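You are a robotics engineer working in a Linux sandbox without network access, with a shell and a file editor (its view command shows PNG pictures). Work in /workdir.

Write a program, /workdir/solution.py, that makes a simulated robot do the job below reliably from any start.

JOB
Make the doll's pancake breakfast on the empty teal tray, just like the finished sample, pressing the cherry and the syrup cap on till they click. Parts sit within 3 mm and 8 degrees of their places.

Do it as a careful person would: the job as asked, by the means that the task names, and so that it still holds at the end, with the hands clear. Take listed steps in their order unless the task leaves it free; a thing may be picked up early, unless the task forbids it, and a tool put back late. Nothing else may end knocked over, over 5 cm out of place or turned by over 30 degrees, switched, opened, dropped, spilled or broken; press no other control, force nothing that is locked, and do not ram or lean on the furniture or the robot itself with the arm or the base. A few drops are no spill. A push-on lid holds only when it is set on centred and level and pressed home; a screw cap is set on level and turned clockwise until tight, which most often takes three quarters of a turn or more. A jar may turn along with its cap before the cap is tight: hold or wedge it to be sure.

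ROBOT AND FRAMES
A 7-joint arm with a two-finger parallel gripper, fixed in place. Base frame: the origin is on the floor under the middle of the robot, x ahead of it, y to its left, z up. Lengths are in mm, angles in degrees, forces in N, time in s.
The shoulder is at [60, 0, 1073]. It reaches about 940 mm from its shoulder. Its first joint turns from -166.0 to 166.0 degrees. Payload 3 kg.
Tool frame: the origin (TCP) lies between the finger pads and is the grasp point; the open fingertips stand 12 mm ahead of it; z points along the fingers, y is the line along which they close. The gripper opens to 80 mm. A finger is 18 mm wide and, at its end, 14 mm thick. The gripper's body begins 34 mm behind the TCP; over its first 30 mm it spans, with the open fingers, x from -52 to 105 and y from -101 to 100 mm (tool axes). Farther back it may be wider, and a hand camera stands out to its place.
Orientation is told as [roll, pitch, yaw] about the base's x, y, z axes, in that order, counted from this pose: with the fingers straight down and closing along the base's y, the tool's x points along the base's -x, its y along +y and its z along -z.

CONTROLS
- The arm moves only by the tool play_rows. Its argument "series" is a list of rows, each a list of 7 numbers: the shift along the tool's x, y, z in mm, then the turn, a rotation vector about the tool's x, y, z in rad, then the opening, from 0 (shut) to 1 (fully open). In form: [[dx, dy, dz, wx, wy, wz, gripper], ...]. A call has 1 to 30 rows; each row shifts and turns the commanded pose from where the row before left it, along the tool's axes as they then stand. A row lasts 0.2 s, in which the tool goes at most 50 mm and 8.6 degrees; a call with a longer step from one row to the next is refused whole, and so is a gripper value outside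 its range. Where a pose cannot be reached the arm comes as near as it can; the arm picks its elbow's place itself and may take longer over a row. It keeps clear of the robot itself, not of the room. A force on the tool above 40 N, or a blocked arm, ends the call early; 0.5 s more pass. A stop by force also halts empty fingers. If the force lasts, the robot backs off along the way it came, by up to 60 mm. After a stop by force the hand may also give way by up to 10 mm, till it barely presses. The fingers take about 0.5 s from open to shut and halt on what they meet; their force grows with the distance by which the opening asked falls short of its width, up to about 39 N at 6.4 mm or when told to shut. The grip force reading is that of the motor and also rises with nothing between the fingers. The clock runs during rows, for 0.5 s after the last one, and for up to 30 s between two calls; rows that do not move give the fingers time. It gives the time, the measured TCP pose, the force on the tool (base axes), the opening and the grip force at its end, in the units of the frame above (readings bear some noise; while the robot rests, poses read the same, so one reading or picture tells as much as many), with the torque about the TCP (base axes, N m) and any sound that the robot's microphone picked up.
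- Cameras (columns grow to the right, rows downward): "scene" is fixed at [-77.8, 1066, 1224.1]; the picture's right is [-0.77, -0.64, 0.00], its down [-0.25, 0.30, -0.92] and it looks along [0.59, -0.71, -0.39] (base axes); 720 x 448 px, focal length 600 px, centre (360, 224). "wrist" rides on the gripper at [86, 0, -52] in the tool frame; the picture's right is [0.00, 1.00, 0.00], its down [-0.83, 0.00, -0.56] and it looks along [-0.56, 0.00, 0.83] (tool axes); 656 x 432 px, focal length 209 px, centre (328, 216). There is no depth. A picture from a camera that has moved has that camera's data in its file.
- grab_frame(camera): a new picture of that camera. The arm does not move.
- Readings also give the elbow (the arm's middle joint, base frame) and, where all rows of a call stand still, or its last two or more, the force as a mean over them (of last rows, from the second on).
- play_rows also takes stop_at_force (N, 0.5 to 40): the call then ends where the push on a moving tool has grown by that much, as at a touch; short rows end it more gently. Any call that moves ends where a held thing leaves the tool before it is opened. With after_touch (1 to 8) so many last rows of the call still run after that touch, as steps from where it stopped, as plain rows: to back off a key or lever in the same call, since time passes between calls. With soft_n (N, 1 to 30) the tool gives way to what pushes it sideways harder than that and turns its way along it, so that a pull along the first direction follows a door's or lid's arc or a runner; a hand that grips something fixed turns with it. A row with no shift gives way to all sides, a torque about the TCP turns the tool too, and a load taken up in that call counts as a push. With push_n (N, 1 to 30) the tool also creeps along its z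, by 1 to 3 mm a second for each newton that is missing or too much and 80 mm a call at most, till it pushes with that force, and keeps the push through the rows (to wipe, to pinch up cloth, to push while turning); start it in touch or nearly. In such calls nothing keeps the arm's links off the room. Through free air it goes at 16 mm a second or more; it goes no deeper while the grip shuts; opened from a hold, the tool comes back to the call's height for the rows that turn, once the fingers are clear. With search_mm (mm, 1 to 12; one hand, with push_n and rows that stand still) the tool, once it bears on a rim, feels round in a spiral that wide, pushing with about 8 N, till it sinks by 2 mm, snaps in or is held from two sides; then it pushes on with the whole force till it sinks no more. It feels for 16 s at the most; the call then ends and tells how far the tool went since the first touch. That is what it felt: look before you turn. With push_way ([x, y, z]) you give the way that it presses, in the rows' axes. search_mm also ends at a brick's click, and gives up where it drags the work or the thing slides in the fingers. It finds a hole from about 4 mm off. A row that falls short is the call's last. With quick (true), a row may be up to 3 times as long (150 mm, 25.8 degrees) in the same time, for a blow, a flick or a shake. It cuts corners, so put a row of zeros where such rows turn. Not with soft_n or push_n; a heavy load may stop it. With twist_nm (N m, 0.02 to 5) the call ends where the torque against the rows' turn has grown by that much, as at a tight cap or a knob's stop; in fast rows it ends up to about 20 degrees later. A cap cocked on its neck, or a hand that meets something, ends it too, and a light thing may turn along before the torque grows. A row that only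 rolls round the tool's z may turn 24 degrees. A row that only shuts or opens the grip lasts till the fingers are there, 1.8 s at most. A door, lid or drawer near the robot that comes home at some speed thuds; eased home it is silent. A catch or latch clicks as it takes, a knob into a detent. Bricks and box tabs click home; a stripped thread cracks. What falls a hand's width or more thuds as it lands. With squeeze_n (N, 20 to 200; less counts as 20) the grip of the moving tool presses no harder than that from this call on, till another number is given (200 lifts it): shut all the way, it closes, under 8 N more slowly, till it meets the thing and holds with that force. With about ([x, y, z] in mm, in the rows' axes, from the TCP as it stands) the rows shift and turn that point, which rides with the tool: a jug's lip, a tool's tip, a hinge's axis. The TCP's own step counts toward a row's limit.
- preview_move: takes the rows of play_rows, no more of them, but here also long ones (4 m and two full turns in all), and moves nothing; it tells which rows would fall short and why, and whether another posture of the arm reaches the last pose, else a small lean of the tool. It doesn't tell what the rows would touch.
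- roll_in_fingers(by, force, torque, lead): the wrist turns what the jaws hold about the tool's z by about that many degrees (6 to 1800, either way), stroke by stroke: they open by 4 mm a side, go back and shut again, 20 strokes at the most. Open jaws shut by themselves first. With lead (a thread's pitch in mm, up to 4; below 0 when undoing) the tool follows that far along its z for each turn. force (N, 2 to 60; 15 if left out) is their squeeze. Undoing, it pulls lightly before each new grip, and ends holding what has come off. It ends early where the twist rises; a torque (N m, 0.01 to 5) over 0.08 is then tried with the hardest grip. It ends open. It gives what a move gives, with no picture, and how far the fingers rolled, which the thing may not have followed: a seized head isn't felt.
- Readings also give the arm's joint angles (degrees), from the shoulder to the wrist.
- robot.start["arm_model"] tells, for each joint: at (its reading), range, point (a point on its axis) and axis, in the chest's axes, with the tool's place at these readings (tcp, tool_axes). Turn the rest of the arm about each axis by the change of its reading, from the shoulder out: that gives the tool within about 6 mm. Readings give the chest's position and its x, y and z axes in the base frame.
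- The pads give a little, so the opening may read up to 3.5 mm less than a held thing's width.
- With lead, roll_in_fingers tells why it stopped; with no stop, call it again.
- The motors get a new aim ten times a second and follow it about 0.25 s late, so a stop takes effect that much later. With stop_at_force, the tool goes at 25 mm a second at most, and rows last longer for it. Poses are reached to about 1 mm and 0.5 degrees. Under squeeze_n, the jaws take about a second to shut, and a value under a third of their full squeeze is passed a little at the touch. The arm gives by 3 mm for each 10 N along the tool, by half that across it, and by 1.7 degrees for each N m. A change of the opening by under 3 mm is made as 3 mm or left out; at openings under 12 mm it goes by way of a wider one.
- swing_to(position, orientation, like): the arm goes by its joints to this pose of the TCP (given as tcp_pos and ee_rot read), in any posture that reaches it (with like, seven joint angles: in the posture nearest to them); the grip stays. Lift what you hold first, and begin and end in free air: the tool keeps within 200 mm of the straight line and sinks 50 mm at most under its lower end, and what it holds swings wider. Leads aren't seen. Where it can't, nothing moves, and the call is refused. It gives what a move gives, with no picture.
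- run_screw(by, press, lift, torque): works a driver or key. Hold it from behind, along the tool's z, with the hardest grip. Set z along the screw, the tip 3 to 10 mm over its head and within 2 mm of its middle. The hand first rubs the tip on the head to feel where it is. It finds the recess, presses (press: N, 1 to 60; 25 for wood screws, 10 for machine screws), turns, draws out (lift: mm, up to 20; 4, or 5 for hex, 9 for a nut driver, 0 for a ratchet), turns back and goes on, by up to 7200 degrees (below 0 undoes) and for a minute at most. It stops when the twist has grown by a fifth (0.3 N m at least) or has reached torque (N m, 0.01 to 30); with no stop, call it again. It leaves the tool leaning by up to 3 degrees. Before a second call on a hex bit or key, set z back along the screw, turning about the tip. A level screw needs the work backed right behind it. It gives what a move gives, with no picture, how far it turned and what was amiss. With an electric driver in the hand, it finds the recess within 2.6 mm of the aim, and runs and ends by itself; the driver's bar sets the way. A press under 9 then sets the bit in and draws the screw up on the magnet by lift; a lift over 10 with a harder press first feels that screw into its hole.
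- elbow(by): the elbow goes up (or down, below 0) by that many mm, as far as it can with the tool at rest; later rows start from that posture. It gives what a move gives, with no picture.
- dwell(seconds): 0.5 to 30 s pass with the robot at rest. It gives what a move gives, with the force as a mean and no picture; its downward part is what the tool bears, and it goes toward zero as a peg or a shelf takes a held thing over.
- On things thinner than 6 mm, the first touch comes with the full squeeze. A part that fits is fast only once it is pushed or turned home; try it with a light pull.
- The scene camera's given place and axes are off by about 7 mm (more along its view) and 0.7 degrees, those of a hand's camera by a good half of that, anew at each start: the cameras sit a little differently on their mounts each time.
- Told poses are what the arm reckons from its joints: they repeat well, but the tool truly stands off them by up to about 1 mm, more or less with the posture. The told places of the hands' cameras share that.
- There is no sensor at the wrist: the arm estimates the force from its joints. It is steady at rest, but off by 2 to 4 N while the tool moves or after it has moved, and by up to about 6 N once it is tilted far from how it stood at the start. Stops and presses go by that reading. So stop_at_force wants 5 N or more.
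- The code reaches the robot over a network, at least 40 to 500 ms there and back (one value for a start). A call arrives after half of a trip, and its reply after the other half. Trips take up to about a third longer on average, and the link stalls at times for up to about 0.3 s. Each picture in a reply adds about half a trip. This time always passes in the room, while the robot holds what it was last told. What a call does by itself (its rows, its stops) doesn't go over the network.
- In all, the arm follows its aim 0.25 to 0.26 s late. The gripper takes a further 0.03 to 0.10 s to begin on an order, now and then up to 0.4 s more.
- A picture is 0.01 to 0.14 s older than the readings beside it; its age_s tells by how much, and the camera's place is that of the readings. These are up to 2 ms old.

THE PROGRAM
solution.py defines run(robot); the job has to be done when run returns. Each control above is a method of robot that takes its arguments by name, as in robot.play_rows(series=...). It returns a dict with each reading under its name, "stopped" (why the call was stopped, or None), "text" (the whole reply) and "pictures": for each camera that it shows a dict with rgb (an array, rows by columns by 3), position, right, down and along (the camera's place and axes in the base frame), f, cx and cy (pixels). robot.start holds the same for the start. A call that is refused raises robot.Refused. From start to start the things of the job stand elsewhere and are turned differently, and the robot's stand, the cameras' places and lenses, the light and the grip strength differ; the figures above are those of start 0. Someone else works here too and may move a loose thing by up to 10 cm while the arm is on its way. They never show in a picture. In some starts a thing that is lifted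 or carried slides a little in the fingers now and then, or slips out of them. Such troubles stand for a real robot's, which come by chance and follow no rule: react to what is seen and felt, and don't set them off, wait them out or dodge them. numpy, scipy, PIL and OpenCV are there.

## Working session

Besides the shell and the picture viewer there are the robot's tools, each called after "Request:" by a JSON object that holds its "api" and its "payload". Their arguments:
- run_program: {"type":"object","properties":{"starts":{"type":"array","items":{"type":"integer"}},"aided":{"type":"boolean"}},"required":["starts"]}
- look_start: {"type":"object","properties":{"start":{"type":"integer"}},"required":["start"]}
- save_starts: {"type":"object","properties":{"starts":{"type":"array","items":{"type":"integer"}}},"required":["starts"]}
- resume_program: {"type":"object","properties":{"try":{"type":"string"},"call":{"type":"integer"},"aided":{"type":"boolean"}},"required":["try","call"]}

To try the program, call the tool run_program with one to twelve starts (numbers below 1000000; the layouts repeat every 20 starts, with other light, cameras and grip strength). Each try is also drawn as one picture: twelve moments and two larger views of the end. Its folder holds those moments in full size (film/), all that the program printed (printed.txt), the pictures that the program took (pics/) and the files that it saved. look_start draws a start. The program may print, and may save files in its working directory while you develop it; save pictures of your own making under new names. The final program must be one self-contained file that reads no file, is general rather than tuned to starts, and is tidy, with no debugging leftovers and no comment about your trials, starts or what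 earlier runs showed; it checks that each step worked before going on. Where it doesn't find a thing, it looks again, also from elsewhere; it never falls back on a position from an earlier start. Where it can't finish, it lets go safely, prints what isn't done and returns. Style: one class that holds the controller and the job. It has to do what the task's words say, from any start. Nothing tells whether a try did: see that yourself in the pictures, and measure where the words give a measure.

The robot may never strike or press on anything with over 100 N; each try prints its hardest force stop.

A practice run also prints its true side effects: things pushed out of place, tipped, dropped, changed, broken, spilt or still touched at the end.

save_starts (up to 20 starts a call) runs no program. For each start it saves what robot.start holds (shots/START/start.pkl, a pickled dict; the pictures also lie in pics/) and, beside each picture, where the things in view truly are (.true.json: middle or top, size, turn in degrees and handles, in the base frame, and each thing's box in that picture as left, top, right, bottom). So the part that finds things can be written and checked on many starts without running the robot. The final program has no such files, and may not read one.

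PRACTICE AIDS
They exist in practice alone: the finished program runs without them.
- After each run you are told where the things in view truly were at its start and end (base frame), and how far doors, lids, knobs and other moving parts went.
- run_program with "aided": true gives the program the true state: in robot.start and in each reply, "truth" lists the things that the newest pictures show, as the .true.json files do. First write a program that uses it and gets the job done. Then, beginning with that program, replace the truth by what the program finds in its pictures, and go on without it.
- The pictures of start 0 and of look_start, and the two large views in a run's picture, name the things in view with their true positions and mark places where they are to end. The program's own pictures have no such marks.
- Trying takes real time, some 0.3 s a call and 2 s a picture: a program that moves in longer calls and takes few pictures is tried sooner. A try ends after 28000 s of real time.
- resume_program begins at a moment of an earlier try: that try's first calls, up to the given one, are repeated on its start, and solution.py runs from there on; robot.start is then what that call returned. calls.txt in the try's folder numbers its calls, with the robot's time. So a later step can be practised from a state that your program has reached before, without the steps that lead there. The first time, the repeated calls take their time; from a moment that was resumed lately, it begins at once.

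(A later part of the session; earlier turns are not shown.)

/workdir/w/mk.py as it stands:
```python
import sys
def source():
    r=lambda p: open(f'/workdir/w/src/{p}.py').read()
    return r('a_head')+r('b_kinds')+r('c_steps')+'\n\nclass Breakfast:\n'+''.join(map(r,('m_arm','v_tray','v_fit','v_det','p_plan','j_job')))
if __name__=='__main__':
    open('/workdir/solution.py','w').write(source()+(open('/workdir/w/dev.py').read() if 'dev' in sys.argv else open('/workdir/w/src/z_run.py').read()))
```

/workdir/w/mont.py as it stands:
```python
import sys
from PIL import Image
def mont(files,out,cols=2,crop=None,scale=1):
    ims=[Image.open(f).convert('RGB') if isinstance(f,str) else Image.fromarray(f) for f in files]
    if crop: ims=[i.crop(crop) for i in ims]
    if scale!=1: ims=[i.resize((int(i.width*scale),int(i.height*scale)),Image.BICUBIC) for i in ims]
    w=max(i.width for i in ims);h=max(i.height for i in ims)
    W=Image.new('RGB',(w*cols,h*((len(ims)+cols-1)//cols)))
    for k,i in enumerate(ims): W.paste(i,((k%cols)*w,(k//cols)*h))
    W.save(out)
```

```bash
cd /workdir/w; cat src/m_arm* src/v_tray*
```

```text
    """The arm's controller, its eyes and the job."""

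    def __init__(self, robot):
        self.robot = robot
        self.shoulder = np.add(robot.start["arm_model"]["point"][1], robot.start["chest position"])
        self.read(robot.start)
        self.aim, self.aim_axes, self.opening = self.tcp, self.tool, 80.0
        self.bearing = self.attitude()
        self.mount = np.zeros(6)            # the wrist camera's shift (mm) and turn (0.01 rad)
        self.gain = np.ones(3, np.float32)  # its white balance
        self.tray, self.samples, self.clutter = None, [], np.zeros((0, 3))
        self.loose, self.placed = [], {}
        self.held = None
        self.clicked = False

    # ------------------------------------------------------------------ the arm

    def read(self, reply):
        self.tcp, self.tool = np.array(reply["tcp_pos"], float), tool_axes(*reply["ee_rot"][::-1])
        self.width, self.grip_force = reply["gripper_width"], reply["finger_force"]

    def heading(self, position):
        return np.degrees(np.arctan2(*(position - self.shoulder)[1::-1]))

    def attitude(self):
        """The yaw and pitch that the tool is aimed at."""
        return Rotation.from_matrix(self.aim_axes @ tool_axes(0)).as_euler("xyz", degrees=True)[:0:-1]

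    def twist(self, position, yaw):
        return (yaw - self.heading(position) + 135) % 360 - 135

    def stretch(self, position, axes):
        """The distance from the shoulder to the wrist when the tool has this pose."""
        flange = position - 210 * axes[:, 2] - self.shoulder
        outward = flange - (flange @ axes[:, 2]) * axes[:, 2]
        return np.linalg.norm(flange - 88 * outward / np.linalg.norm(outward))

    def within_reach(self, position, axes):
        """The nearest place at the same height and heading that the arm reaches with ease."""
        outward = turn(self.heading(position))[:, 0]
        position = position + outward * max(0.0, 300 - (position - self.shoulder) @ outward)
        for _ in range(10):
            position = position - outward * max(0.0, self.stretch(position, axes) - (REACH - 10))
        return position

    def path(self, position, yaw, pitch, step):
        """Poses along the straight way to a pose, with the wrist kept inside its range."""
        start_yaw, start_pitch = self.attitude()
        start = np.r_[self.aim, self.twist(self.aim, start_yaw), start_pitch]
        change = np.r_[position, self.twist(position, yaw), pitch] - start
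        swing = np.abs(change[3:]).sum() + 1.6 * abs(self.heading(position) - self.heading(self.aim))
        count = int(max(np.linalg.norm(change[:3]) / step, swing / 7)) + 1
        stops = start + np.arange(1, count + 1)[:, None] / count * change
        return [(stop[:3], tool_axes(stop[3] + self.heading(stop[:3]), stop[4])) for stop in stops]

    def play(self, poses, **options):
        """Plays rows through these poses; returns why they were stopped, or None."""
        rows, (place, axes) = [], (self.aim, self.aim_axes)
        for next_place, next_axes in poses:
            spin = Rotation.from_matrix(axes.T @ next_axes).as_rotvec()
            rows.append([*((next_place - place) @ axes).tolist(), *spin.tolist(), self.opening / 80])
            place, axes = next_place, next_axes
        reply = self.robot.play_rows(series=rows, squeeze_n=SQUEEZE, **options)
        self.read(reply)
        heard = " ".join(line for line in reply["text"].splitlines() if line.startswith("heard"))
        self.clicked |= "snap" in heard or "click" in heard
        stopped = reply["stopped"] or ("fell short" if np.linalg.norm(self.tcp - place) > 5 else None)
        # The joints stick a little, so the reading only nudges the reckoned aim.
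        trust = 1.0 if stopped else 0.25
        self.aim = place + trust * (self.tcp - place)
        self.aim_axes = axes @ Rotation.from_rotvec(
            trust * Rotation.from_matrix(axes.T @ self.tool).as_rotvec()).as_matrix()
        return stopped

    def move(self, position, attitude=None, step=40.0, touch=None):
        """Moves in a straight line; with touch (N), returns whether a touch ended the move."""
        self.bearing = self.bearing if attitude is None else attitude
        options = {} if touch is None else {"stop_at_force": touch}
        for _ in range(12):
            poses = self.path(position, *self.bearing, step)
            stopped = self.play((poses + poses[-1:])[:30], **options)
            if self.held and not self.holding():
                raise RuntimeError(f"the {self.held.kind.name} slipped out")
            if stopped and "force" in stopped and touch:
                return True
            if stopped and "left the tool" not in stopped:
                raise RuntimeError(f"the arm was held up ({stopped})")
            if not stopped and len(poses) <= 30:
                return False
        raise RuntimeError("the arm did not arrive")

    def rise(self, height=TRAVEL, step=30.0):
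        if self.aim[2] < self.tray[2] + height - 1:
            self.move(np.r_[self.aim[:2], self.tray[2] + height], step=step)

    def set_fingers(self, opening):
        self.opening = float(np.clip(opening, 0, 80))
        if self.play([(self.aim, self.aim_axes)] * 3):
            self.play([(self.aim, self.aim_axes)] * 3)

    def holding(self):
        kind = self.held.kind
        return self.grip_force > (0.9 if kind.soft else 8.0) and self.width > kind.radius

    def look(self):
        view = self.make_view(self.robot.grab_frame(camera="wrist")["pictures"]["wrist"], self.width)
        view.rgb *= self.gain
        return view

    def look_from(self, place, attitudes):
        """Takes a picture with the camera at or near a place, in the first attitude that reaches."""
        choices = []
        for attitude in attitudes:
            axes = tool_axes(*attitude)
            wanted = place - axes @ CAMERA
            position = self.within_reach(wanted, axes)
            choices.append((np.linalg.norm(position - wanted) // 20, len(choices), position, attitude))
        self.move(*min(choices)[2:])
        return self.look()

    def look_down(self, spot, height):
        heading = self.heading(spot)
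        return self.look_from(spot + height * UP, [(heading, 20), (heading + 180, 20)])

    # ------------------------------------------------------------------ pictures

    def make_view(self, picture, opening=None):
        """A picture with its camera; opening is that of the fingers, for the wrist camera."""
        left, _, right = np.linalg.svd(np.array([picture[k] for k in ("right", "down", "along")]).T)
        view = SimpleNamespace(
            rgb=picture["rgb"].astype(np.float32), f=picture["f"],
            centre=np.array([picture["cx"], picture["cy"]]) - 0.5,
            told=(np.array(picture["position"], float), left @ right),
            mounted=opening is not None, free=np.ones(picture["rgb"].shape[:2], np.uint8))
        view.free[:2] = view.free[-2:] = view.free[:, :2] = view.free[:, -2:] = 0
        if view.mounted:
            for box in self.hand_boxes(opening)[:5]:
                corners = np.array(np.meshgrid(*box)).reshape(3, -1).T @ self.tool.T + self.tcp
                hull = cv2.convexHull(np.int32(self.project(view, corners)))
                cv2.fillConvexPoly(view.free, hull, 0)
        return view

    def camera(self, view, mount=None):
        """Place and axes of a view's camera, corrected for how it sits on its mount."""
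        place, axes = view.told
        if not view.mounted:
            return place, axes
        mount = self.mount if mount is None else mount
        return place + axes @ mount[:3], axes @ Rotation.from_rotvec(mount[3:] / 100).as_matrix()

    def project(self, view, points, mount=None):
        place, axes = self.camera(view, mount)
        local = (points - place) @ axes
        return view.centre + view.f * local[..., :2] / np.maximum(local[..., 2:], 10.0)

    def unproject(self, view, pixels, z):
        """Where the rays through these pixels meet the level z."""
        place, axes = self.camera(view)
        pixels = np.reshape(pixels, (-1, 2))
        rays = np.c_[(pixels - view.centre) / view.f, np.ones(len(pixels))] @ axes.T
        return place + rays * (z - place[2]) / np.minimum(rays[:, 2:], -0.05)

    @staticmethod
    def sample(image, pixels, how=cv2.INTER_CUBIC):
        return cv2.remap(image, np.float32(pixels), None, how, borderMode=cv2.BORDER_REPLICATE)

    def visible(self, view, pixels):
        return self.sample(view.free, pixels[None], cv2.INTER_NEAREST)[0] > 0

    def edges(self, view, channel, pixels, normals, reach, order=1, sign=-1, blur=1.0):
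        """Seeks the strongest edge or line along each normal: its offset and strength."""
        steps = np.arange(-reach - 4, reach + 4.01, 0.25)
        grid = pixels[:, None] + steps[:, None] * normals[:, None]
        along = (normals[:, ::-1] * [1, -1])[:, None]
        profile = sum(self.sample(view.rgb, grid + k * along) for k in (-1, 0, 1)) / 3
        slopes = gaussian_filter1d(profile, 4 * blur, axis=1, order=order) * (4 * blur) ** order
        answer = np.linalg.norm(slopes, axis=2) if channel is None else sign * slopes @ channel
        peak = answer[:, 16:-16].argmax(axis=1) + 16
        before, top, after = (answer[np.arange(len(peak)), peak + k] for k in (-1, 0, 1))
        is_peak = (top > before) & (top >= after)
        shift = 0.5 * (before - after) / np.minimum(before - 2 * top + after, -1e-6)
        return steps[peak] + 0.25 * shift * is_peak, top * is_peak

    # ------------------------------------------------------------------ the trays

    def tray_guesses(self, view, table=None):
        """The teal trays in a view, the emptiest first: how full each is and its rough pose."""
        red, green, blue = cv2.GaussianBlur(view.rgb, (0, 0), 1.0).transpose(2, 0, 1)
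        teal = (green > 1.1 * red + 6) & (blue > red + 4) & (blue < 1.25 * green)
        warm = (red > 1.7 * blue + 10) & (red > 1.05 * green)
        outlines, _ = cv2.findContours(
            cv2.morphologyEx(np.uint8(teal), cv2.MORPH_CLOSE, np.ones((5, 5))),
            cv2.RETR_EXTERNAL, cv2.CHAIN_APPROX_SIMPLE)
        place, guesses = self.camera(view)[0], []
        for hull in map(cv2.convexHull, outlines):
            if cv2.contourArea(hull) < 1000:
                continue
            flat = self.unproject(view, hull, place[2] - 100)
            centre, size, yaw = cv2.minAreaRect(np.float32(flat[:, :2]))
            scale = np.sqrt(TRAY_SIZE.prod() / np.prod(size))
            centre = place + scale * (np.r_[centre, place[2] - 100] - place)
            tray = np.r_[centre - RIM_TOP * UP, yaw + 90 * (size[0] < size[1])]
            if not (1.25 < max(size) / min(size) < 2.3 and 80 < 100 * scale < 700):
                continue
            if table is not None and abs(tray[2] - table) > 0.12 * (place[2] - table):
                continue
            inside = cv2.fillConvexPoly(np.zeros_like(view.free), hull, 1) > 0
            spots = [self.project(view, on_tray(tray, circle(u, 0, 20, 13, 24)[0])) for u in (-55, 55)]
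            near, far = (self.sample(np.float32(teal), spot[None]).mean() for spot in spots)
            tray[3] += 180 * (near > far)
            guesses.append((warm[inside].mean(), tray))
        return sorted(guesses, key=lambda guess: guess[0])

    def tray_edges(self, view, tray, mount, reach):
        """The tray's marks found in a view: their points, pixels and normals."""
        place, found = self.camera(view)[0], []
        for mark in TRAY_MARKS:
            points, outward = on_tray(tray, mark.points), mark.normals @ turn(tray[3]).T
            pixels = self.project(view, points, mount)
            along = self.project(view, points + 0.1 * np.cross(UP, outward), mount) - pixels
            normals = along[:, ::-1] * [-1, 1] / (np.linalg.norm(along, axis=1)[:, None] + 1e-9)
            offsets, strengths = self.edges(view, (1, -1, 0), pixels, normals, reach, *mark[2:])
            good = (strengths > 1.5) & self.visible(view, pixels)
            if mark.order == 1:
                good &= ((place - points) * outward).sum(axis=1) < 0
            found.append(np.c_[mark.points, pixels + offsets[:, None] * normals, normals][good])
        return np.split(np.vstack(found), [3, 5], axis=1)

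    def tray_errors(self, view, tray, mount, found):
        points, pixels, normals = found
        return ((self.project(view, on_tray(tray, points), mount) - pixels) * normals).sum(axis=1)

    def fit_tray(self, view, tray, reaches=(5, 3, 2), z_spread=1.0):
        """Fits the tray's pose to one view; also tells how many of its marks then match."""
        guess, spread = np.array(tray), np.array([20, 20, z_spread, 5])
        for reach in reaches:
            found = self.tray_edges(view, tray, self.mount, reach)
            tray = tray + least_squares(lambda change: np.r_[
                softened(self.tray_errors(view, tray + change, self.mount, found), reach / 5),
                (tray + change - guess) / spread], np.zeros(4), max_nfev=15).x
        found = self.tray_edges(view, tray, self.mount, 4)
        return tray, int((np.abs(self.tray_errors(view, tray, self.mount, found)) < 0.7).sum())

    def fit_mount(self, views, tray):
        """Fits the camera's seat on its mount and the tray's pose to several views."""
        spread = np.r_[[30, 30, 30, 10], [5] * 3, [1.5] * 3, np.tile([0.15] * 3 + [0.05] * 3, len(views))]
        values = np.zeros(len(spread))

        def mounts(values):
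            return values[4:10] + values[10:].reshape(-1, 6)

        for reach in (12, 9, 6, 4, 3, 2):
            found = [self.tray_edges(view, tray + values[:4], mount, reach)
                     for view, mount in zip(views, mounts(values))]
            values = least_squares(lambda trial: np.concatenate([trial / spread] + [
                softened(self.tray_errors(view, tray + trial[:4], mount, edges), reach / 6)
                for view, mount, edges in zip(views, mounts(trial), found)]), values, max_nfev=12).x
        return values[4:10], tray + values[:4]

    def seek_tray(self, view, table=None):
        """Fits each tray that a view shows: (how full it is, its pose, the marks that match)."""
        found = []
        for fullness, guess in self.tray_guesses(view, table):
            guess[2] = guess[2] if table is None else table
            fits = [self.fit_tray(view, np.r_[on_tray(guess, (u, 0, 0)), guess[3]], (12, 8, 5, 3, 2),
                                  20 if table is None else 1) for u in (0, -18, 18)]
            found.append((fullness, *max(fits, key=lambda fit: fit[1])))
        return found

    def tray_places(self):
        """Places worth a look for the tray: what the first pictures show, then all round."""
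        pictures = self.robot.start["pictures"]
        guesses = (self.tray_guesses(self.make_view(pictures["scene"]))
                   + self.tray_guesses(self.make_view(pictures["wrist"], self.width)))
        return ([tray[:3] for _, tray in sorted(guesses, key=lambda guess: guess[0])]
                + [self.shoulder + 520 * turn(heading)[:, 0] for heading in (40, 0, -40, 80, -80)])

    def find_tray(self):
        """Finds the empty tray. Two views must agree on it, since one tells its height only by its size."""
        height, seen = self.tcp[2] + 75, []
        for place in self.tray_places():
            for aside in ((-140, 0), (-90, 130), (-90, -130)):
                spot = np.r_[(place + turn(self.heading(place))[:, :2] @ aside)[:2], height]
                trays = [tray for fullness, tray, marks in self.seek_tray(self.look_from(spot, [(self.heading(spot), 5)]))
                         if fullness < 0.05 and marks > 90]
                for tray in trays:
                    agreed = any(np.linalg.norm(on_tray(tray, (*SPINDLE, 0)) - on_tray(other, (*SPINDLE, 0))) < 20
                                 for other in seen)
                    if agreed and self.calibrate(tray):
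                        return
                seen += trays
        raise RuntimeError("the empty teal tray was not found")

    def calibrate(self, tray):
        """Measures on the tray how the wrist camera sits and how it sees white."""
        views = []
        for twist, pitch in ((0, 25), (-80, 0), (0, 0), (90, 0), (180, 0), (180, 25)):
            attitude = (self.heading(tray[:3]) + twist, pitch)
            self.move(self.within_reach(tray[:3] + (TRAVEL + 5) * UP, tool_axes(*attitude)), attitude)
            views.append(self.look())
        self.mount, tray = self.fit_mount(views, tray)
        if np.median([self.fit_tray(view, tray)[1] for view in views]) < 150:
            self.mount = np.zeros(6)
            return False
        plate = on_tray(tray, circle(*SPINDLE, 30, 13, 40)[0])
        whites = [self.sample(view.rgb, self.project(view, plate)[None])[0] for view in views]
        self.tray, self.gain = tray, np.float32(200 / np.median(np.vstack(whites), axis=0))
        return True
```

```bash
cd /workdir/w; cat src/v_fit* src/v_det* src/p_plan* src/j_job* src/z_run*
```

```text
    # ------------------------------------------------------------------ the parts

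    def outline(self, view, kind, foot, axes=np.eye(3), count=48):
        """A part's outline in a view: its points (from the foot), pixels and outward normals."""
        points = np.vstack([circle(0, 0, r, z, 40)[0] for z, r in kind.profile]) @ axes.T
        pixels = self.project(view, foot + points)
        hull = cv2.convexHull(np.float32(pixels), returnPoints=False)[:, 0]
        hull = np.r_[hull, hull[0]]
        run = np.r_[0, np.cumsum(np.linalg.norm(np.diff(pixels[hull], axis=0), axis=1))]
        stations = np.linspace(0, run[-1], count, endpoint=False)
        points = np.column_stack([np.interp(stations, run, column) for column in points[hull].T])
        pixels = self.project(view, foot + points)
        along = np.roll(pixels, -1, axis=0) - np.roll(pixels, 1, axis=0)
        return points, pixels, along[:, ::-1] * [1, -1] / (np.linalg.norm(along, axis=1)[:, None] + 1e-9)

    def part_edges(self, view, kind, foot, axes, reach):
        """The outline's points found in a view, their pixels and normals, and how many could show."""
        points, pixels, normals = self.outline(view, kind, foot, axes)
        offsets, strengths = self.edges(view, kind.channel, pixels, normals, reach)
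        shown = self.visible(view, pixels)
        good = shown & (strengths > max(1.0, 0.15 * np.percentile(strengths, 80)))
        return points[good], (pixels + offsets[:, None] * normals)[good], normals[good], shown.sum()

    def fit_part(self, views, kind, foot, axes=np.eye(3), spread=(20, 20, 0.5), reaches=(5, 3, 2)):
        """Fits a part's foot to its outlines; also tells what share of them then matches."""
        guess = np.array(foot, float)

        def errors(trial):
            return np.concatenate([((self.project(view, trial + points) - pixels) * normals).sum(axis=1)
                                   for view, (points, pixels, normals, _) in zip(views, found)])

        for reach in reaches:
            found = [self.part_edges(view, kind, foot, axes, reach) for view in views]
            foot = foot + least_squares(lambda change: np.r_[
                softened(errors(foot + change), reach / 4), (foot + change - guess) / spread],
                np.zeros(3), max_nfev=10).x
        found = [self.part_edges(view, kind, foot, axes, 3) for view in views]
        return foot, (np.abs(errors(foot)) < 0.9).sum() / max(30, sum(edges[3] for edges in found))

    def off_tint(self, view, kind, foot, axes=np.eye(3)):
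        """How far the colour within a part's outline is from that of its kind."""
        pixels = self.outline(view, kind, foot, axes, 16)[1]
        middle = pixels.mean(axis=0)
        inner = middle + np.array([0.3, 0.5, 0.7])[:, None, None] * (pixels - middle)
        red, green, blue = self.sample(view.rgb, inner, cv2.INTER_LINEAR).mean(axis=(0, 1)) + 3
        tint, (low, high) = np.log([green / red, green / blue]), np.transpose(kind.tint)
        return np.maximum(0, np.maximum(low - tint, tint - high)).sum()

    def blobs(self, view, kind, level):
        """Places on a level at which a patch of about a kind's size stands out in its channel."""
        place, cell = self.camera(view)[0], 2.0
        span = np.arange(-1, 1, cell / (1.3 * (place[2] - level))) * 1.3 * (place[2] - level)
        z, radius = np.mean(kind.profile, axis=0)[0], np.max(kind.profile, axis=0)[1]
        grid = np.dstack([*np.meshgrid(span + place[0], span + place[1]), np.full((len(span),) * 2, level + z)])
        pixels = self.project(view, grid)
        rgb = self.sample(view.rgb, pixels, cv2.INTER_LINEAR)
        image = rgb @ np.float32(kind.channel)
        inner, outer, light = (cv2.GaussianBlur(layer, (0, 0), share * radius / cell) for layer, share in
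                               ((image, 0.55), (image, 0.9), (rgb.mean(axis=2), 1.0)))
        answer = (inner - outer) / (light + 10)
        peaks = (answer == cv2.dilate(answer, np.ones((5, 5)))) & (answer > 0.06)
        peaks &= self.sample(view.free, pixels, cv2.INTER_NEAREST) > 0
        return grid[peaks] - z * UP

    def settle(self, view, kind, foot, axes=np.eye(3)):
        """Shifts a part over its level to where its outline best follows the picture's edges."""
        _, pixels, normals = self.outline(view, kind, foot, axes, 32)
        shifts = np.mgrid[-12:13, -12:13].reshape(2, -1).T
        inner, outer = (self.sample(view.rgb, shifts[:, None] + pixels + way * normals, cv2.INTER_LINEAR)
                        for way in (-1.2, 1.2))
        drop = (inner - outer) @ kind.channel
        best = shifts[(np.sign(drop) * np.sqrt(np.abs(drop))).sum(axis=1).argmax()]
        middle = axes[:, 2] * np.mean(kind.profile, axis=0)[0]
        return self.unproject(view, self.project(view, foot + middle) + best, (foot + middle)[2])[0] - middle

    def shows(self, view, kind, foot):
        """Whether a view looks at a part's place steeply enough, and past the hand."""
        ray = foot - self.camera(view)[0]
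        return (np.linalg.norm(ray[:2]) < -1.35 * ray[2]
                and self.visible(view, self.outline(view, kind, foot, count=16)[1]).mean() > 0.7)

    def rate(self, views, kind, foot, axes=np.eye(3), z_spread=0.3):
        """Fits a part to the views that show its place; the score is near 1 if it is there."""
        views = [view for view in views if self.shows(view, kind, foot)]
        if not views:
            return foot, 0.0
        foot, share = self.fit_part(views, kind, foot, axes, (5, 5, z_spread), (3, 2))
        return foot, share - 2 * np.mean([self.off_tint(view, kind, foot, axes) for view in views])

    def detect(self, views, level, centre=None):
        """The parts that the views show upright on a level, the surest first."""
        found = []
        for kind in KINDS:
            tried = []
            for view in views:
                for foot in self.blobs(view, kind, level):
                    if centre is not None and np.linalg.norm(foot - centre) > 130:
                        continue
                    foot = self.settle(view, kind, foot)
                    if self.off_tint(view, kind, foot) > 0.2 or any(
                            np.linalg.norm(foot - other) < 2.5 for other in tried):
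                        continue
                    foot, score = self.rate(views, kind, foot)
                    tried.append(foot)
                    if len(views) > 1 and sum(self.shows(other, kind, foot) for other in views) < 2:
                        score -= 0.25
                    found.append(SimpleNamespace(kind=kind, foot=foot, score=score))
        kept = []
        for part in sorted(found, key=lambda part: -part.score):
            if part.score > 0.45 and all(np.linalg.norm(part.foot - other.foot)
                                         > 0.8 * (part.kind.radius + other.kind.radius) for other in kept):
                kept.append(part)
        return kept

    # ------------------------------------------------------------------ room for the hand

    @staticmethod
    def hand_boxes(opening):
        """The hand as boxes (x, y and z ranges) in tool axes: pads, fingers, body, camera bar."""
        half = opening / 2
        return np.array([
            [(-9, 9), (half, half + 14.5), (-7, 12)], [(-9, 9), (-half - 14.5, -half), (-7, 12)],
            [(-11, 11), (half, half + 27), (-34, -7)], [(-11, 11), (-half - 27, -half), (-34, -7)],
            [(-26, 26), (-102, 102), (-75, -34)], [(-53, 108), (-22, 22), (-120, -50)]], float)

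    @staticmethod
    def solid(kind, foot):
        """Points over the surface of an upright part."""
        heights, radii = np.transpose(kind.profile if len(kind.profile) > 2 else [(0, kind.radius)])
        rings = [(np.interp(z, heights, radii), z) for z in np.arange(kind.height, 0, -6)]
        rings += [(r, kind.height) for r in np.arange(rings[0][0] - 9, 0, -9)]
        return foot + np.vstack([circle(0, 0, r, z, 8 + int(r))[0] for r, z in rings])

    def kit(self, tray, steps):
        """Points over a tray's rim and spindle and over the parts that stand on it."""
        rim = [rectangle(-110 + inset, 110 - inset, -65 + inset, 65 - inset, RIM_TOP, 5)[0] for inset in (0, 4)]
        spindle = [circle(*SPINDLE, 1.5, z, 4)[0] for z in np.arange(SPINDLE_TOP, RIM_TOP, -5)]
        return on_tray(tray, np.vstack(rim + spindle + [self.solid(step.kind, step.seat) for step in steps]))

    def obstacles(self, but=None):
        return np.vstack([self.clutter, self.kit(self.tray, self.placed),
                          *(self.kit(sample, STEPS) for sample in self.samples),
                          *(self.solid(part.kind, part.foot) for part in self.loose if part is not but)])

    @staticmethod
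    def clearance(points, position, axes, boxes):
        """The least gap between the points and the hand's boxes; below 0 where they overlap."""
        local = ((points - position) @ axes)[:, None]
        beyond = np.maximum(boxes[..., 0] - local, local - boxes[..., 1])
        gaps = np.linalg.norm(np.maximum(beyond, 0), axis=2) + np.minimum(beyond.max(axis=2), 0)
        return gaps.min(initial=50.0)

    @staticmethod
    def near(points, spot, distance=150):
        return points[np.linalg.norm((points - spot)[:, :2], axis=1) < distance]

    def plan_grasp(self, part):
        """The attitude and place from which the open hand has most room round a part."""
        points, plans = self.near(self.obstacles(part), part.foot), []
        boxes = self.hand_boxes(2 * part.kind.radius + 10)
        for pitch in (0, 10, 20, 30, 40):
            lean = np.radians(pitch)
            position = part.foot + (part.kind.tip + 12 * np.cos(lean) + 9 * np.sin(lean)) * UP
            for twist in TWISTS:
                attitude = (self.heading(position) + twist, pitch)
                axes = tool_axes(*attitude)
                stretch = self.stretch(position, axes)
                if stretch < REACH + 10:
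                    room = self.clearance(points, position, axes, boxes)
                    cost = (0.2 * pitch - min(room, 10) - 3 * min(room, 3) + 0.3 * max(0, stretch - REACH + 15)
                            + 0.005 * abs(twist - 45))
                    plans.append(SimpleNamespace(cost=cost, room=room, offset=position - part.foot, attitude=attitude))
        if not plans:
            raise RuntimeError(f"the {part.kind.name} is out of reach")
        return min(plans, key=lambda plan: plan.cost)

    def plan_release(self, seat, lifts=(0,)):
        """The attitude that leaves most room at a seat, and how far above it to let go."""
        points, plans = self.near(self.obstacles(), seat), []
        boxes = self.hand_boxes(2 * self.held.kind.radius + 7)
        inward = self.tray[:3] - seat
        for twist in TWISTS:
            attitude = (self.heading(seat) + twist, self.held.pitch)
            axes = tool_axes(*attitude)
            position = seat - axes @ self.held.foot
            for lift in lifts:
                room = self.clearance(points, position + lift * UP, axes, boxes)
                if room > 2:
                    break
            cost = (0.5 * lift - min(room, 6) - 3 * min(room, 2) - 0.02 * axes[:, 0] @ inward
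                    + 0.5 * max(0, self.stretch(position, axes) - REACH + 20))
            plans.append(SimpleNamespace(cost=cost, room=room, lift=lift, attitude=attitude))
        return min(plans, key=lambda plan: plan.cost)

    # ------------------------------------------------------------------ the table

    def survey(self, spots):
        """Looks over the table: notes the sample, the loose parts and tall clutter."""
        self.rise()
        self.opening = 80.0
        views = [self.look_down(on_tray(self.tray, (u, v, 0)), 230) for u, v in spots]
        if not self.samples:
            trays = [fit for view in views for fit in self.seek_tray(view, self.tray[2])
                     if np.linalg.norm(fit[1][:2] - self.tray[:2]) > TRAY_SIZE[1]]
            self.samples = [max(trays, key=lambda fit: fit[2])[1]] if trays else []
        self.note(views)
        self.clutter = np.vstack([self.clutter, self.carve(views)])

    def carve(self, views):
        """Points high enough to meet the hand's body that look wooden from every side."""
        points = on_tray(self.tray, np.mgrid[-500:560:6, -300:260:6, 38:100:10].reshape(3, -1).T)
        seen, wooden = np.zeros(len(points)), np.zeros(len(points))
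        for view in views:
            pixels = self.project(view, points).reshape(-1, 7, 2)
            red, green, blue = self.sample(view.rgb, pixels, cv2.INTER_LINEAR).reshape(-1, 3).T
            shown = self.sample(view.free, pixels, cv2.INTER_NEAREST).ravel() > 0
            seen += shown
            wooden += shown & (green > 1.3 * blue + 2) & (red > green)
        return points[(seen >= 2) & (wooden > 0.8 * seen)]

    def on_a_tray(self, foot):
        return any((np.abs(in_tray(tray, foot)[:2]) < TRAY_SIZE / 2 + 4).all() for tray in [self.tray, *self.samples])

    def note(self, views, centre=None):
        """Brings the list of loose parts up to date with what the views show."""
        found = [part for part in self.detect(views, self.tray[2], centre) if not self.on_a_tray(part.foot)]
        self.loose = found + [
            part for part in self.loose
            if all(np.linalg.norm(part.foot - new.foot) > part.kind.radius for new in found)
            and (sum(self.shows(view, part.kind, part.foot) for view in views) < 2
                 or self.rate(views, part.kind, part.foot)[1] > 0.3)]

    def known(self, kind):
        """The surest loose part of a kind; the table is searched again if none is known."""
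        for spots in (None, *SEARCHES):
            if spots:
                self.survey(spots)
            parts = [part for part in self.loose if part.kind is kind]
            if parts:
                return max(parts, key=lambda part: part.score)
        raise RuntimeError(f"no {kind.name} was found")

    # ------------------------------------------------------------------ taking a part

    def approach(self, kind):
        """Brings the open hand over a part and measures it afresh; returns it and the grasp."""
        for _ in range(6):
            part = self.known(kind)
            plan = self.plan_grasp(part)
            self.rise()
            self.opening = 2 * kind.radius + 10
            above = np.r_[part.foot[:2], self.tray[2] + TRAVEL]
            views = [self.look_from(above + (tool_axes(*plan.attitude) @ CAMERA) * UP, [plan.attitude])]
            self.move(above)
            self.move(np.r_[part.foot[:2], self.tray[2] + 68])
            views.append(self.look())
            self.note(views, part.foot)
            again = [new for new in self.loose if new.kind is kind and np.linalg.norm(new.foot - part.foot) < 10]
            self.loose = [other for other in self.loose if other is not part]
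            if not again or again[0] is part:
                continue
            part = again[0]
            part.foot, _ = self.rate(views, kind, part.foot, z_spread=1.5)
            position = part.foot + plan.offset
            room = self.clearance(self.obstacles(part), position, tool_axes(*plan.attitude),
                                  self.hand_boxes(self.opening))
            if min(self.rate([view], kind, part.foot)[1] for view in views) > 0.3 and room > min(plan.room - 1, 3):
                return part, position
        raise RuntimeError(f"the {kind.name} could not be made out from near")

    def pick(self, kind):
        part, position = self.approach(kind)
        self.move(position + (kind.height - kind.tip + 6) * UP)
        if self.move(position + 5 * UP, step=3, touch=TOUCH):
            raise RuntimeError(f"the fingers met something beside the {kind.name}")
        if kind.tip < 4:
            self.move(position - (kind.tip + 4) * UP, step=1, touch=5)
            part.foot[2] += self.tcp[2] - (position[2] - kind.tip)
            if kind.tip:
                self.move(self.aim + kind.tip * UP)
        else:
            self.move(position, step=1.5, touch=TOUCH)
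        self.set_fingers(2 * kind.radius * (1 - SQUASH) if kind.soft else 0)
        foot = (part.foot - self.tcp) @ self.tool * [1, 0, 1]
        self.held = SimpleNamespace(kind=kind, foot=foot, pitch=self.bearing[1], origin=part.foot)
        self.loose = [other for other in self.loose if other is not part]
        if not self.holding():
            raise RuntimeError(f"the fingers missed the {kind.name}")
        self.held.seen = self.in_hand(self.look())

    def in_hand(self, view):
        """Where the held part's foot seems to be, in tool axes, and how well it shows."""
        kind = self.held.kind
        axes = self.tool @ tool_axes(0, self.held.pitch).T
        if kind.soft:
            axes = axes * [1, self.width / (2 * kind.radius), 1]
        foot, share = self.fit_part([view], kind._replace(channel=None), self.tcp + self.tool @ self.held.foot,
                                    axes, (3, 3, 3), (4, 3, 2))
        return (foot - self.tcp) @ self.tool, share

    # ------------------------------------------------------------------ placing it

    def carry(self, foot, attitude):
        """Carries the held part over to a place, no higher than its way demands."""
        kind, points = self.held.kind, self.obstacles()
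        goal = foot - tool_axes(*attitude) @ self.held.foot
        around = np.array([[-kind.radius, kind.radius]] * 2 + [[-kind.height, 0]]) + self.held.foot[:, None]
        boxes = np.concatenate([self.hand_boxes(self.width), [around]])
        way = self.path(goal, *attitude, 12)
        for height in np.arange(goal[2], self.tray[2] + TRAVEL + 20, 8):
            if all(self.clearance(self.near(points, place), np.r_[place[:2], height], axes, boxes) > 7
                   for place, axes in way):
                break
        self.move(np.r_[self.aim[:2], height], step=15)
        self.move(np.r_[goal[:2], height], attitude, step=30)
        if height > goal[2] + 1:
            self.move(goal, step=15)

    def place(self, step):
        kind = step.kind
        seat = on_tray(self.tray, step.seat)
        plan = self.plan_release(seat, (0,) if step.click else np.arange(0, step.entry - step.seat[2] - 3, 1.0))
        self.carry(seat + (step.entry - step.seat[2] + 14) * UP, plan.attitude)
        view = self.look()
        tray, marks = self.fit_tray(view, self.tray)
        seen = self.in_hand(view)
        self.trace("hover", step=step, plan=plan, tray=tray, marks=marks, seen=seen)
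        if marks < 40:
            raise RuntimeError("the tray does not show where it stood")
        goal = on_tray(tray, step.seat) - tool_axes(*plan.attitude) @ self.held.foot
        depth = step.entry - step.seat[2]
        self.clicked = False
        self.move(goal + (depth + 7) * UP, step=3)
        self.move(goal + (plan.lift or -1.5) * UP, step=1.5, touch=TOUCH)
        self.trace("down", short=self.tcp[2] - goal[2], clicked=self.clicked)
        for force in (12, 20, 30):
            if step.click and not self.clicked:
                self.move(goal - 12 * UP, step=1, touch=force)
                self.trace("press", short=self.tcp[2] - goal[2], clicked=self.clicked)
        self.held = None
        self.set_fingers(2 * kind.radius + 7)
        self.move(self.aim + 20 * UP, step=8)
        self.rise(step.seat[2] + 75)
        self.placed[step] = tray
        view = self.look()
        tray, marks = self.fit_tray(view, tray)
        foot, score = self.rate([view], kind._replace(channel=None), on_tray(tray, step.seat))
        self.trace("check", off=in_tray(tray, foot) - step.seat, score=score, marks=marks)

    def trace(self, *a, **k):
        pass

    def run(self):
        self.find_tray()
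        self.survey(SEARCHES[0])
        for step in STEPS:
            try:
                self.pick(step.kind)
                self.place(step)
            except RuntimeError as trouble:
                print(trouble)
                self.trace("trouble", text=str(trouble))
                self.held = None
                self.set_fingers(2 * step.kind.radius + 8)
                self.rise()
                self.look()
        self.rise(200)


def run(robot):
    Breakfast(robot).run()
```

```bash
cd /workdir/w; cat dev.py off2.py off.py; ls /workdir /workdir/tries 2>/dev/null | head -50
```

```text
import pickle, time
NAMES={'large foam pancake':LARGE,'medium foam pancake':MEDIUM,'small foam pancake':SMALL,'foam cream swirl':CREAM,'toy strawberry':STRAWBERRY,'doll egg cup':CUP,'toy egg':EGG,'toy juice tumbler':TUMBLER,'toy syrup bottle':BOTTLE,'toy cherry':CHERRY}
class Spy:
    def __init__(s,r): s.r=r; s.start=r.start; s.Refused=r.Refused; s.truth=r.start.get('truth',[]); s.n=0; s.pics=0; s.calls=open('moves.txt','w'); s.owner=None; s.clock=0
    def __getattr__(s,k):
        def f(**kw):
            o=getattr(s.r,k)(**kw); s.n+=1; s.truth=o.get('truth',s.truth); s.pics+=k=='grab_frame'; s.clock=o.get('clock',s.clock)
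            if k!='grab_frame':
                print(s.n,len(kw.get('series',[])),kw.get('stop_at_force'),o['clock'],o['tcp_pos'],o['ee_rot'],o['ft_force'],o['gripper_width'],o['finger_force'],o['stopped'],[l for l in o['text'].split('\n') if l.startswith('heard')],s.owner.inhand_truth(o) if s.owner else '',file=s.calls,flush=True)
            return o
        return f
def fmt(x):
    if isinstance(x,np.ndarray): return str(np.round(x,1).tolist()).replace(' ','')
    if isinstance(x,(float,np.floating)): return f'{x:.2f}'
    if isinstance(x,Step): return x.kind.name
    if isinstance(x,Kind): return x.name
    if isinstance(x,(tuple,list)): return '('+','.join(map(fmt,x))+')'
    if isinstance(x,SimpleNamespace): return '{'+' '.join(f'{k}={fmt(v)}' for k,v in vars(x).items())+'}'
    return str(x)
class Dev(Breakfast):
    def __init__(s,robot):
        s.out=open('trace.txt','w'); s.views=[]; super().__init__(Spy(robot)); s.robot.owner=s
    def trace(s,tag,**k):
        if 'tray' in k: k['tray']=k['tray']-s.tray
        print(f'[{s.robot.n} p{s.robot.pics} t{s.robot.clock:.0f}]',tag,' '.join(f'{a}={fmt(b)}' for a,b in k.items()),file=s.out,flush=True)
    def inhand_truth(s,o):
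        if not s.held: return ''
        p=np.array(o['tcp_pos']); R=tool_axes(*o['ee_rot'][::-1])
        T=[t for t in s.robot.truth if NAMES.get(t['name']) is s.held.kind]
        if not T: return ''
        t=min(T,key=lambda t:np.linalg.norm(t['centre']-p))
        return f"| {s.held.kind.name} {fmt((t['centre']-p)@R)} tilt {t['tilt']} yaw {t['yaw']}"
    def look(s):
        v=super().look(); s.views.append(dict(n=s.robot.n,told=v.told,tcp=s.tcp,tool=s.tool,width=s.width,held=s.held and dict(vars(s.held),kind=s.held.kind.name),truth=s.robot.truth)); return v
    def find_tray(s):
        super().find_tray(); s.trace('tray',pose=s.tray,mount=s.mount,gain=s.gain)
    def survey(s,*a,**k):
        t=time.process_time(); super().survey(*a,**k)
        s.trace('survey',cpu=time.process_time()-t,n=len(s.loose),samples=[np.r_[in_tray(s.tray,x[:3])[:2],x[3]-s.tray[3]] for x in s.samples],clutter=len(s.clutter),loose=[(p.kind.name[:8],round(float(p.score),2),in_tray(s.tray,p.foot)[:2].round().astype(int)) for p in s.loose])
    def plan_grasp(s,part,*a,**k):
        p=super().plan_grasp(part,*a,**k); s.trace('grasp',kind=part.kind,at=part.foot,score=part.score,room=p.room,att=p.attitude); return p
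    def pick(s,*a,**k):
        super().pick(*a,**k); s.trace('picked',foot=s.held.foot,seen=s.held.seen,w=s.width,f=s.grip_force)
    def run(s):
        try: super().run()
        finally:
            pickle.dump(dict(views=s.views,mount=s.mount,gain=s.gain,tray=s.tray,samples=s.samples,clutter=s.clutter,truth0=s.robot.start.get('truth')),open('log.pkl','wb'))
def run(robot):
    Dev(robot).run()
import numpy as np, pickle, cv2, time, glob, json
from PIL import Image
from mont import mont
import mk
G={}; exec(compile(mk.source(),'built','exec'),G); globals().update({k:v for k,v in G.items() if not k.startswith('__')})
np.set_printoptions(precision=2,suppress=True,linewidth=170)
def load(r,gain=True):
    d=pickle.load(open(f'../runs/{r}/log.pkl','rb'))
    b=Breakfast.__new__(Breakfast); b.mount=d['mount']; b.tray=d['tray']; b.samples=d['samples']; b.clutter=d['clutter']; b.gain=d['gain']; b.loose=[]; b.placed={}; b.shoulder=np.array([60,0,1073.]); b.held=None
    files=sorted(f for f in glob.glob(f'../runs/{r}/pics/*wrist.png'))[-len(d['views']):]
    def V(i):
        m=d['views'][i]; b.tcp=m['tcp']; b.tool=m['tool']; b.width=m['width']; p,A=m['told']
        v=b.make_view(dict(rgb=np.array(Image.open(files[i]).convert('RGB')),position=p,right=A[:,0],down=A[:,1],along=A[:,2],f=208.7,cx=328,cy=216),m['width']); v.rgb*=b.gain; v.file=files[i]; v.meta=m
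        return v
    return b,V,d
def crop(b,v,kind,foot,axes=np.eye(3),half=45,scale=3,dots=True,gamma=.7):
    P,px,n=b.outline(v,kind,foot,axes); c=px.mean(0).round().astype(int)
    im=cv2.getRectSubPix(v.rgb,(2*half+1,2*half+1),tuple(map(float,c))); im=np.uint8(255*np.clip(im/255,0,1)**gamma)
    im=cv2.resize(im,None,fx=scale,fy=scale,interpolation=cv2.INTER_CUBIC)
    if dots:
        for p in px[::2]: cv2.circle(im,tuple(((p-c+half+.5)*scale-.5).round().astype(int).tolist()),1,(0,255,0),-1)
    return im
import numpy as np, pickle, cv2, time
from mont import mont
from base import rot_of
def build(parts=('v_tray',)):
    src=open('src/a_head.py').read()+open('src/b_kinds.py').read()+'\nclass Breakfast:\n'+''.join(open(f'src/{p}.py').read() for p in parts)
    g={}; exec(compile(src,'built','exec'),g); return g
def load(r): return pickle.load(open(f'../runs/{r}/log.pkl','rb'))
def new(g):
    b=g['Breakfast'].__new__(g['Breakfast']); b.mount=np.zeros(6); return b
def view(b,l):
    b.tcp=l['p']; b.tool=l['R']; return b.make_view(l['pic'],l['last']['gripper_width'])
NAMES={'large foam pancake':'LARGE','medium foam pancake':'MEDIUM','small foam pancake':'SMALL','foam cream swirl':'CREAM','toy strawberry':'STRAWBERRY','doll egg cup':'CUP','toy egg':'EGG','toy juice tumbler':'TUMBLER','toy syrup bottle':'BOTTLE','toy cherry':'CHERRY'}
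def gain_of(g,b,V,tr):
    pl=g['on_tray'](tr,g['circle'](-55,0,30,13,40)[0]); c=[]
    for v in V:
        px=b.project(v,pl); c.append(b.sample(v.rgb,px[None],cv2.INTER_LINEAR)[0][b.visible(v,px)])
    return np.float32(200/np.median(np.vstack(c),0))
/workdir:
pics
runs
shots
solution.py
start0
w
```

```bash
cd /workdir; ls runs runs/010_start1; cat runs/010_start1/trace.txt | cut -c1-330; cat runs/010_start1/printed.txt
```

```text
runs:
002_start10
003_start0
004_start10
005_start10
006_start10
007_start1
007_start14
007_start18
007_start2
007_start3
007_start4
007_start7
007_start8
008_start2
008_start8
009_start1
010_start1

runs/010_start1:
calls.txt
film
film.png
log.pkl
moves.txt
pics
printed.txt
solution.py
trace.txt
[16 p8 t32] tray pose=[417.4,545.1,760.6,315.0] mount=[1.2,2.8,-0.2,0.1,-0.1,0.3] gain=[1.2999999523162842,1.600000023841858,1.600000023841858]
[37 p18 t74] survey cpu=23.77 n=15 samples=([-340.4,-35.2,-0.4]) clutter=321 loose=((large pa,1.00,[-167,-6]),(large pa,1.00,[286,31]),(medium p,1.00,[397,-35]),(small pa,1.00,[88,-119]),(small pa,1.00,[204,15]),(syrup ca,0.99,[281,-153]),(cream,0.98,[-88,-118]),(medium p,0.97,[-168,-143]),(egg,0.93,[41,-95]),(tumbler,0.92,[-9,-
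[37 p18 t74] grasp kind=strawberry at=[471.6,396.2,760.5] score=0.78 room=17.30 att=(88.91,0)
[47 p21 t119] picked foot=[-0.2,0.0,17.6] seen=([5.1,-0.4,12.6],0.77) w=16.60 f=22.40
[51 p22 t128] hover step=strawberry plan={cost=-12.88 room=6.63 lift=0.00 attitude=(231.48,0)} tray=[-0.5,-0.1,-0.2,0.1] marks=126 seen=([6.1,0.2,12.5],0.74)
[53 p22 t134] down short=-0.49 clicked=False
[57 p23 t139] check off=[-0.5,-1.2,0.1] score=0.67 marks=158
[57 p23 t139] grasp kind=strawberry at=[521.9,423.7,761.0] score=0.76 room=11.73 att=(122.53,0)
[68 p26 t159] picked foot=[0.1,0.0,17.4] seen=([4.4,-0.7,12.4],0.81) w=16.90 f=21.10
[71 p27 t169] hover step=strawberry plan={cost=-8.79 room=2.38 lift=1.00 attitude=(-41.89,0)} tray=[-0.1,0.1,0.1,-0.3] marks=100 seen=([6.8,0.2,11.6],0.94)
[73 p27 t174] down short=1.38 clicked=False
[77 p28 t179] check off=[0.7,-0.1,0.2] score=0.71 marks=133
[77 p28 t179] grasp kind=strawberry at=[415.3,345.1,760.6] score=0.82 room=25.93 att=(89.17,0)
[88 p31 t200] picked foot=[-0.1,-0.0,17.0] seen=([4.5,-0.2,12.3],0.66) w=16.60 f=21.60
[92 p32 t209] hover step=strawberry plan={cost=-9.67 room=2.98 lift=2.00 attitude=(-45.31,0)} tray=[0.3,-0.3,-0.0,-0.0] marks=91 seen=([4.1,0.2,13.1],0.91)
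[94 p32 t215] down short=2.68 clicked=False
[98 p33 t220] check off=[-0.5,-0.0,0.1] score=0.48 marks=105
[98 p33 t220] grasp kind=egg cup at=[592.2,218.0,760.9] score=0.87 room=30.11 att=(67.28,0)
[109 p36 t242] picked foot=[0.2,-0.0,20.4] seen=([-1.3,-0.6,21.0],0.97) w=22.10 f=22.10
[112 p37 t250] hover step=egg cup plan={cost=-12.94 room=6.51 lift=0.00 attitude=(-22.63,0)} tray=[-0.2,0.1,-0.3,-0.2] marks=81 seen=([-1.3,-0.1,21.2],0.94)
[114 p37 t256] down short=0.62 clicked=False
[118 p38 t261] check off=[0.8,0.4,-0.2] score=0.40 marks=112
[118 p38 t261] grasp kind=egg at=[379.0,449.2,760.6] score=0.75 room=8.07 att=(49.63,0)
[129 p41 t281] picked foot=[0.5,-0.0,20.0] seen=([0.8,-0.3,19.2],0.77) w=13.80 f=24.50
[132 p42 t288] hover step=egg plan={cost=-7.97 room=2.97 lift=4.00 attitude=(-42.63,0)} tray=[-0.2,-0.0,-0.6,0.0] marks=91 seen=([-0.7,0.2,20.5],0.77)
[134 p42 t293] down short=4.58 clicked=False
[138 p43 t298] check off=[0.3,0.7,-0.2] score=0.75 marks=122
[138 p43 t298] grasp kind=tumbler at=[315.9,456.4,762.5] score=0.92 room=9.07 att=(150.73,40)
[166 p55 t353] survey cpu=23.30 n=11 samples=([-340.4,-35.2,-0.4]) clutter=646 loose=((large pa,1.00,[-167,-6]),(large pa,1.00,[286,31]),(medium p,1.00,[397,-35]),(small pa,1.00,[88,-119]),(small pa,1.00,[204,15]),(medium p,0.99,[-168,-143]),(cream,0.99,[-88,-119]),(syrup ca,0.95,[281,-153]),(tumbler,0.93,[-9,-135]),(cherry,0.88
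[166 p55 t353] grasp kind=tumbler at=[315.7,456.3,762.5] score=0.93 room=9.10 att=(155.74,40)
[192 p67 t425] survey cpu=23.03 n=11 samples=([-340.4,-35.2,-0.4]) clutter=967 loose=((large pa,1.00,[-167,-6]),(large pa,1.00,[286,31]),(medium p,1.00,[397,-35]),(small pa,1.00,[88,-119]),(small pa,1.00,[204,15]),(syrup ca,0.99,[281,-153]),(cream,0.98,[-87,-119]),(medium p,0.95,[-168,-143]),(tumbler,0.90,[-9,-135]),(cherry,0.88
[192 p67 t425] grasp kind=tumbler at=[315.9,456.3,762.4] score=0.90 room=9.01 att=(150.72,40)
[218 p79 t497] survey cpu=23.05 n=11 samples=([-340.4,-35.2,-0.4]) clutter=1288 loose=((large pa,1.00,[-167,-6]),(large pa,1.00,[286,31]),(medium p,1.00,[397,-35]),(small pa,1.00,[88,-119]),(cream,1.00,[-88,-119]),(medium p,0.99,[-168,-143]),(small pa,0.99,[204,15]),(syrup ca,0.98,[281,-153]),(tumbler,0.89,[-9,-135]),(cherry,0.8
[218 p79 t497] grasp kind=tumbler at=[315.7,456.2,762.4] score=0.89 room=9.01 att=(155.74,40)
[244 p91 t568] survey cpu=21.92 n=11 samples=([-340.4,-35.2,-0.4]) clutter=1611 loose=((large pa,1.00,[-167,-6]),(large pa,1.00,[286,31]),(medium p,1.00,[-168,-143]),(medium p,1.00,[397,-35]),(small pa,1.00,[88,-119]),(small pa,1.00,[204,15]),(cream,1.00,[-88,-119]),(syrup ca,0.98,[282,-153]),(tumbler,0.93,[-9,-135]),(cherry,0.8
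[244 p91 t568] grasp kind=tumbler at=[315.9,456.2,762.4] score=0.93 room=8.92 att=(150.72,40)
[270 p103 t638] survey cpu=25.14 n=11 samples=([-340.4,-35.2,-0.4]) clutter=1932 loose=((large pa,1.00,[-167,-6]),(large pa,1.00,[286,31]),(medium p,1.00,[397,-35]),(small pa,1.00,[88,-119]),(small pa,1.00,[204,15]),(syrup ca,1.00,[282,-153]),(cream,0.98,[-88,-119]),(medium p,0.97,[-168,-143]),(tumbler,0.92,[-9,-135]),(cherry,0.
[270 p103 t638] grasp kind=tumbler at=[315.9,456.2,762.3] score=0.92 room=8.98 att=(150.72,40)
[275 p105 t672] trouble text=the tumbler could not be made out from near
[278 p106 t677] grasp kind=syrup bottle at=[718.1,296.4,760.7] score=0.46 room=8.28 att=(9.25,10)
[288 p109 t699] picked foot=[-3.6,-0.0,22.1] seen=([-3.6,-0.1,22.0],0.30) w=20.80 f=22.00
[292 p110 t709] hover step=syrup bottle plan={cost=-12.81 room=7.27 lift=0.00 attitude=(29.77,10)} tray=[-0.1,0.2,-0.3,-0.1] marks=155 seen=([-4.8,0.3,22.8],0.60)
[294 p110 t714] down short=0.90 clicked=False
[298 p111 t719] check off=[-0.1,0.9,0.1] score=0.44 marks=207
[298 p111 t719] grasp kind=syrup cap at=[508.1,237.8,761.1] score=1.00 room=50.00 att=(72.96,0)
[310 p114 t742] picked foot=[0.6,0.0,14.6] seen=([3.5,-0.6,10.9],0.73) w=12.50 f=24.50
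[313 p115 t750] hover step=syrup cap plan={cost=-9.89 room=3.04 lift=0 attitude=(14.77,0)} tray=[0.1,-0.1,-0.1,-0.1] marks=167 seen=([-0.1,0.4,14.0],0.70)
[315 p115 t756] down short=2.95 clicked=False
[316 p115 t759] press short=1.65 clicked=True
[320 p116 t764] check off=[1.0,1.6,0.2] score=0.48 marks=209
[320 p116 t764] grasp kind=large pancake at=[641.5,364.8,760.4] score=1.00 room=10.88 att=(87.11,0)
[331 p119 t785] picked foot=[0.5,0.0,12.1] seen=([1.7,-0.3,9.7],1.00) w=43.20 f=4.90
[334 p120 t793] hover step=large pancake plan={cost=1.80 room=2.10 lift=22.00 attitude=(136.40,0)} tray=[-0.1,0.1,-0.5,0.1] marks=141 seen=([3.3,-0.6,8.6],0.85)
[336 p120 t800] down short=54.17 clicked=False
[339 p121 t803] check off=[-0.5,0.2,0.2] score=0.48 marks=147
[339 p121 t803] grasp kind=large pancake at=[295.4,659.2,761.1] score=1.00 room=19.55 att=(115.36,0)
[351 p124 t825] picked foot=[0.3,0.0,12.0] seen=([1.3,-0.5,10.3],0.93) w=42.60 f=6.00
[354 p125 t831] hover step=large pancake plan={cost=-2.60 room=3.00 lift=15.00 attitude=(136.40,0)} tray=[0.0,-0.4,-0.5,0.1] marks=138 seen=([2.3,0.0,8.9],0.83)
[357 p125 t842] down short=14.68 clicked=False
[361 p126 t847] check off=[-0.6,0.3,0.1] score=0.71 marks=148
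[361 p126 t847] grasp kind=medium pancake at=[672.8,239.0,760.2] score=1.00 room=26.61 att=(66.31,0)
[372 p129 t867] picked foot=[-0.2,-0.0,12.1] seen=([-0.6,-0.6,11.7],1.00) w=37.40 f=5.00
[375 p130 t875] hover step=medium pancake plan={cost=-6.20 room=2.10 lift=6.00 attitude=(136.40,0)} tray=[-0.6,0.2,-0.5,0.0] marks=144 seen=([1.0,-0.4,9.9],0.76)
[378 p130 t886] down short=5.38 clicked=False
[382 p131 t892] check off=[-1.0,0.1,0.1] score=0.65 marks=142
[382 p131 t892] grasp kind=medium pancake at=[197.7,562.7,760.9] score=0.97 room=32.46 att=(121.26,0)
[393 p134 t911] picked foot=[0.1,0.0,12.1] seen=([1.5,-0.3,9.8],1.00) w=36.70 f=5.10
[396 p135 t918] hover step=medium pancake plan={cost=-10.68 room=3.60 lift=0.00 attitude=(146.40,0)} tray=[-0.1,-0.4,-0.5,-0.1] marks=147 seen=([3.0,0.0,8.2],0.76)
[399 p135 t929] down short=-0.45 clicked=False
[403 p136 t934] check off=[-0.7,0.1,0.1] score=0.92 marks=141
[403 p136 t934] grasp kind=small pancake at=[395.3,398.3,760.6] score=1.00 room=12.08 att=(94.92,0)
[415 p139 t954] picked foot=[0.0,-0.0,12.0] seen=([0.2,-0.4,9.9],1.00) w=29.60 f=5.60
[418 p140 t961] hover step=small pancake plan={cost=-8.60 room=3.00 lift=3.00 attitude=(136.40,0)} tray=[0.0,-0.2,-0.6,0.0] marks=131 seen=([3.2,-0.2,7.8],0.67)
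[420 p140 t966] down short=29.75 clicked=False
[424 p141 t971] check off=[-0.4,-0.1,0.1] score=0.85 marks=140
[424 p141 t971] grasp kind=small pancake at=[572.0,410.7,760.4] score=0.75 room=29.76 att=(83.74,0)
[434 p144 t989] picked foot=[0.7,0.0,12.1] seen=([0.8,-0.2,11.3],0.98) w=29.90 f=6.00
[437 p145 t995] hover step=small pancake plan={cost=-10.69 room=3.62 lift=0.00 attitude=(121.40,0)} tray=[0.2,-0.1,-0.4,-0.0] marks=136 seen=([3.6,-1.0,9.1],0.84)
[439 p145 t1000] down short=22.38 clicked=False
[443 p146 t1005] check off=[-0.5,0.2,-0.1] score=0.85 marks=140
[443 p146 t1005] grasp kind=cream at=[271.7,523.2,760.4] score=0.54 room=15.05 att=(87.98,0)
[453 p149 t1023] picked foot=[-0.1,0.0,12.0] seen=([0.2,-0.2,9.6],0.83) w=22.90 f=3.10
[456 p150 t1029] hover step=cream plan={cost=-8.10 room=2.00 lift=2.00 attitude=(136.40,0)} tray=[0.0,-0.2,-0.6,0.1] marks=121 seen=([3.0,-0.5,7.5],0.43)
[458 p150 t1036] down short=2.80 clicked=False
[462 p151 t1041] check off=[-0.7,0.2,0.1] score=0.79 marks=143
[462 p151 t1041] grasp kind=cherry at=[114.4,632.9,760.4] score=0.52 room=11.71 att=(130.09,0)
[473 p154 t1062] picked foot=[0.5,0.0,13.6] seen=([6.0,-0.0,8.3],0.47) w=15.60 f=26.10
[476 p155 t1069] hover step=cherry plan={cost=-7.50 room=1.60 lift=0 attitude=(136.40,0)} tray=[0.2,-0.1,-0.5,0.1] marks=122 seen=([1.4,-0.4,11.2],0.71)
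[478 p155 t1075] down short=1.03 clicked=True
[482 p156 t1080] check off=[-1.2,-0.1,0.0] score=0.79 marks=144
the tumbler could not be made out from near
```

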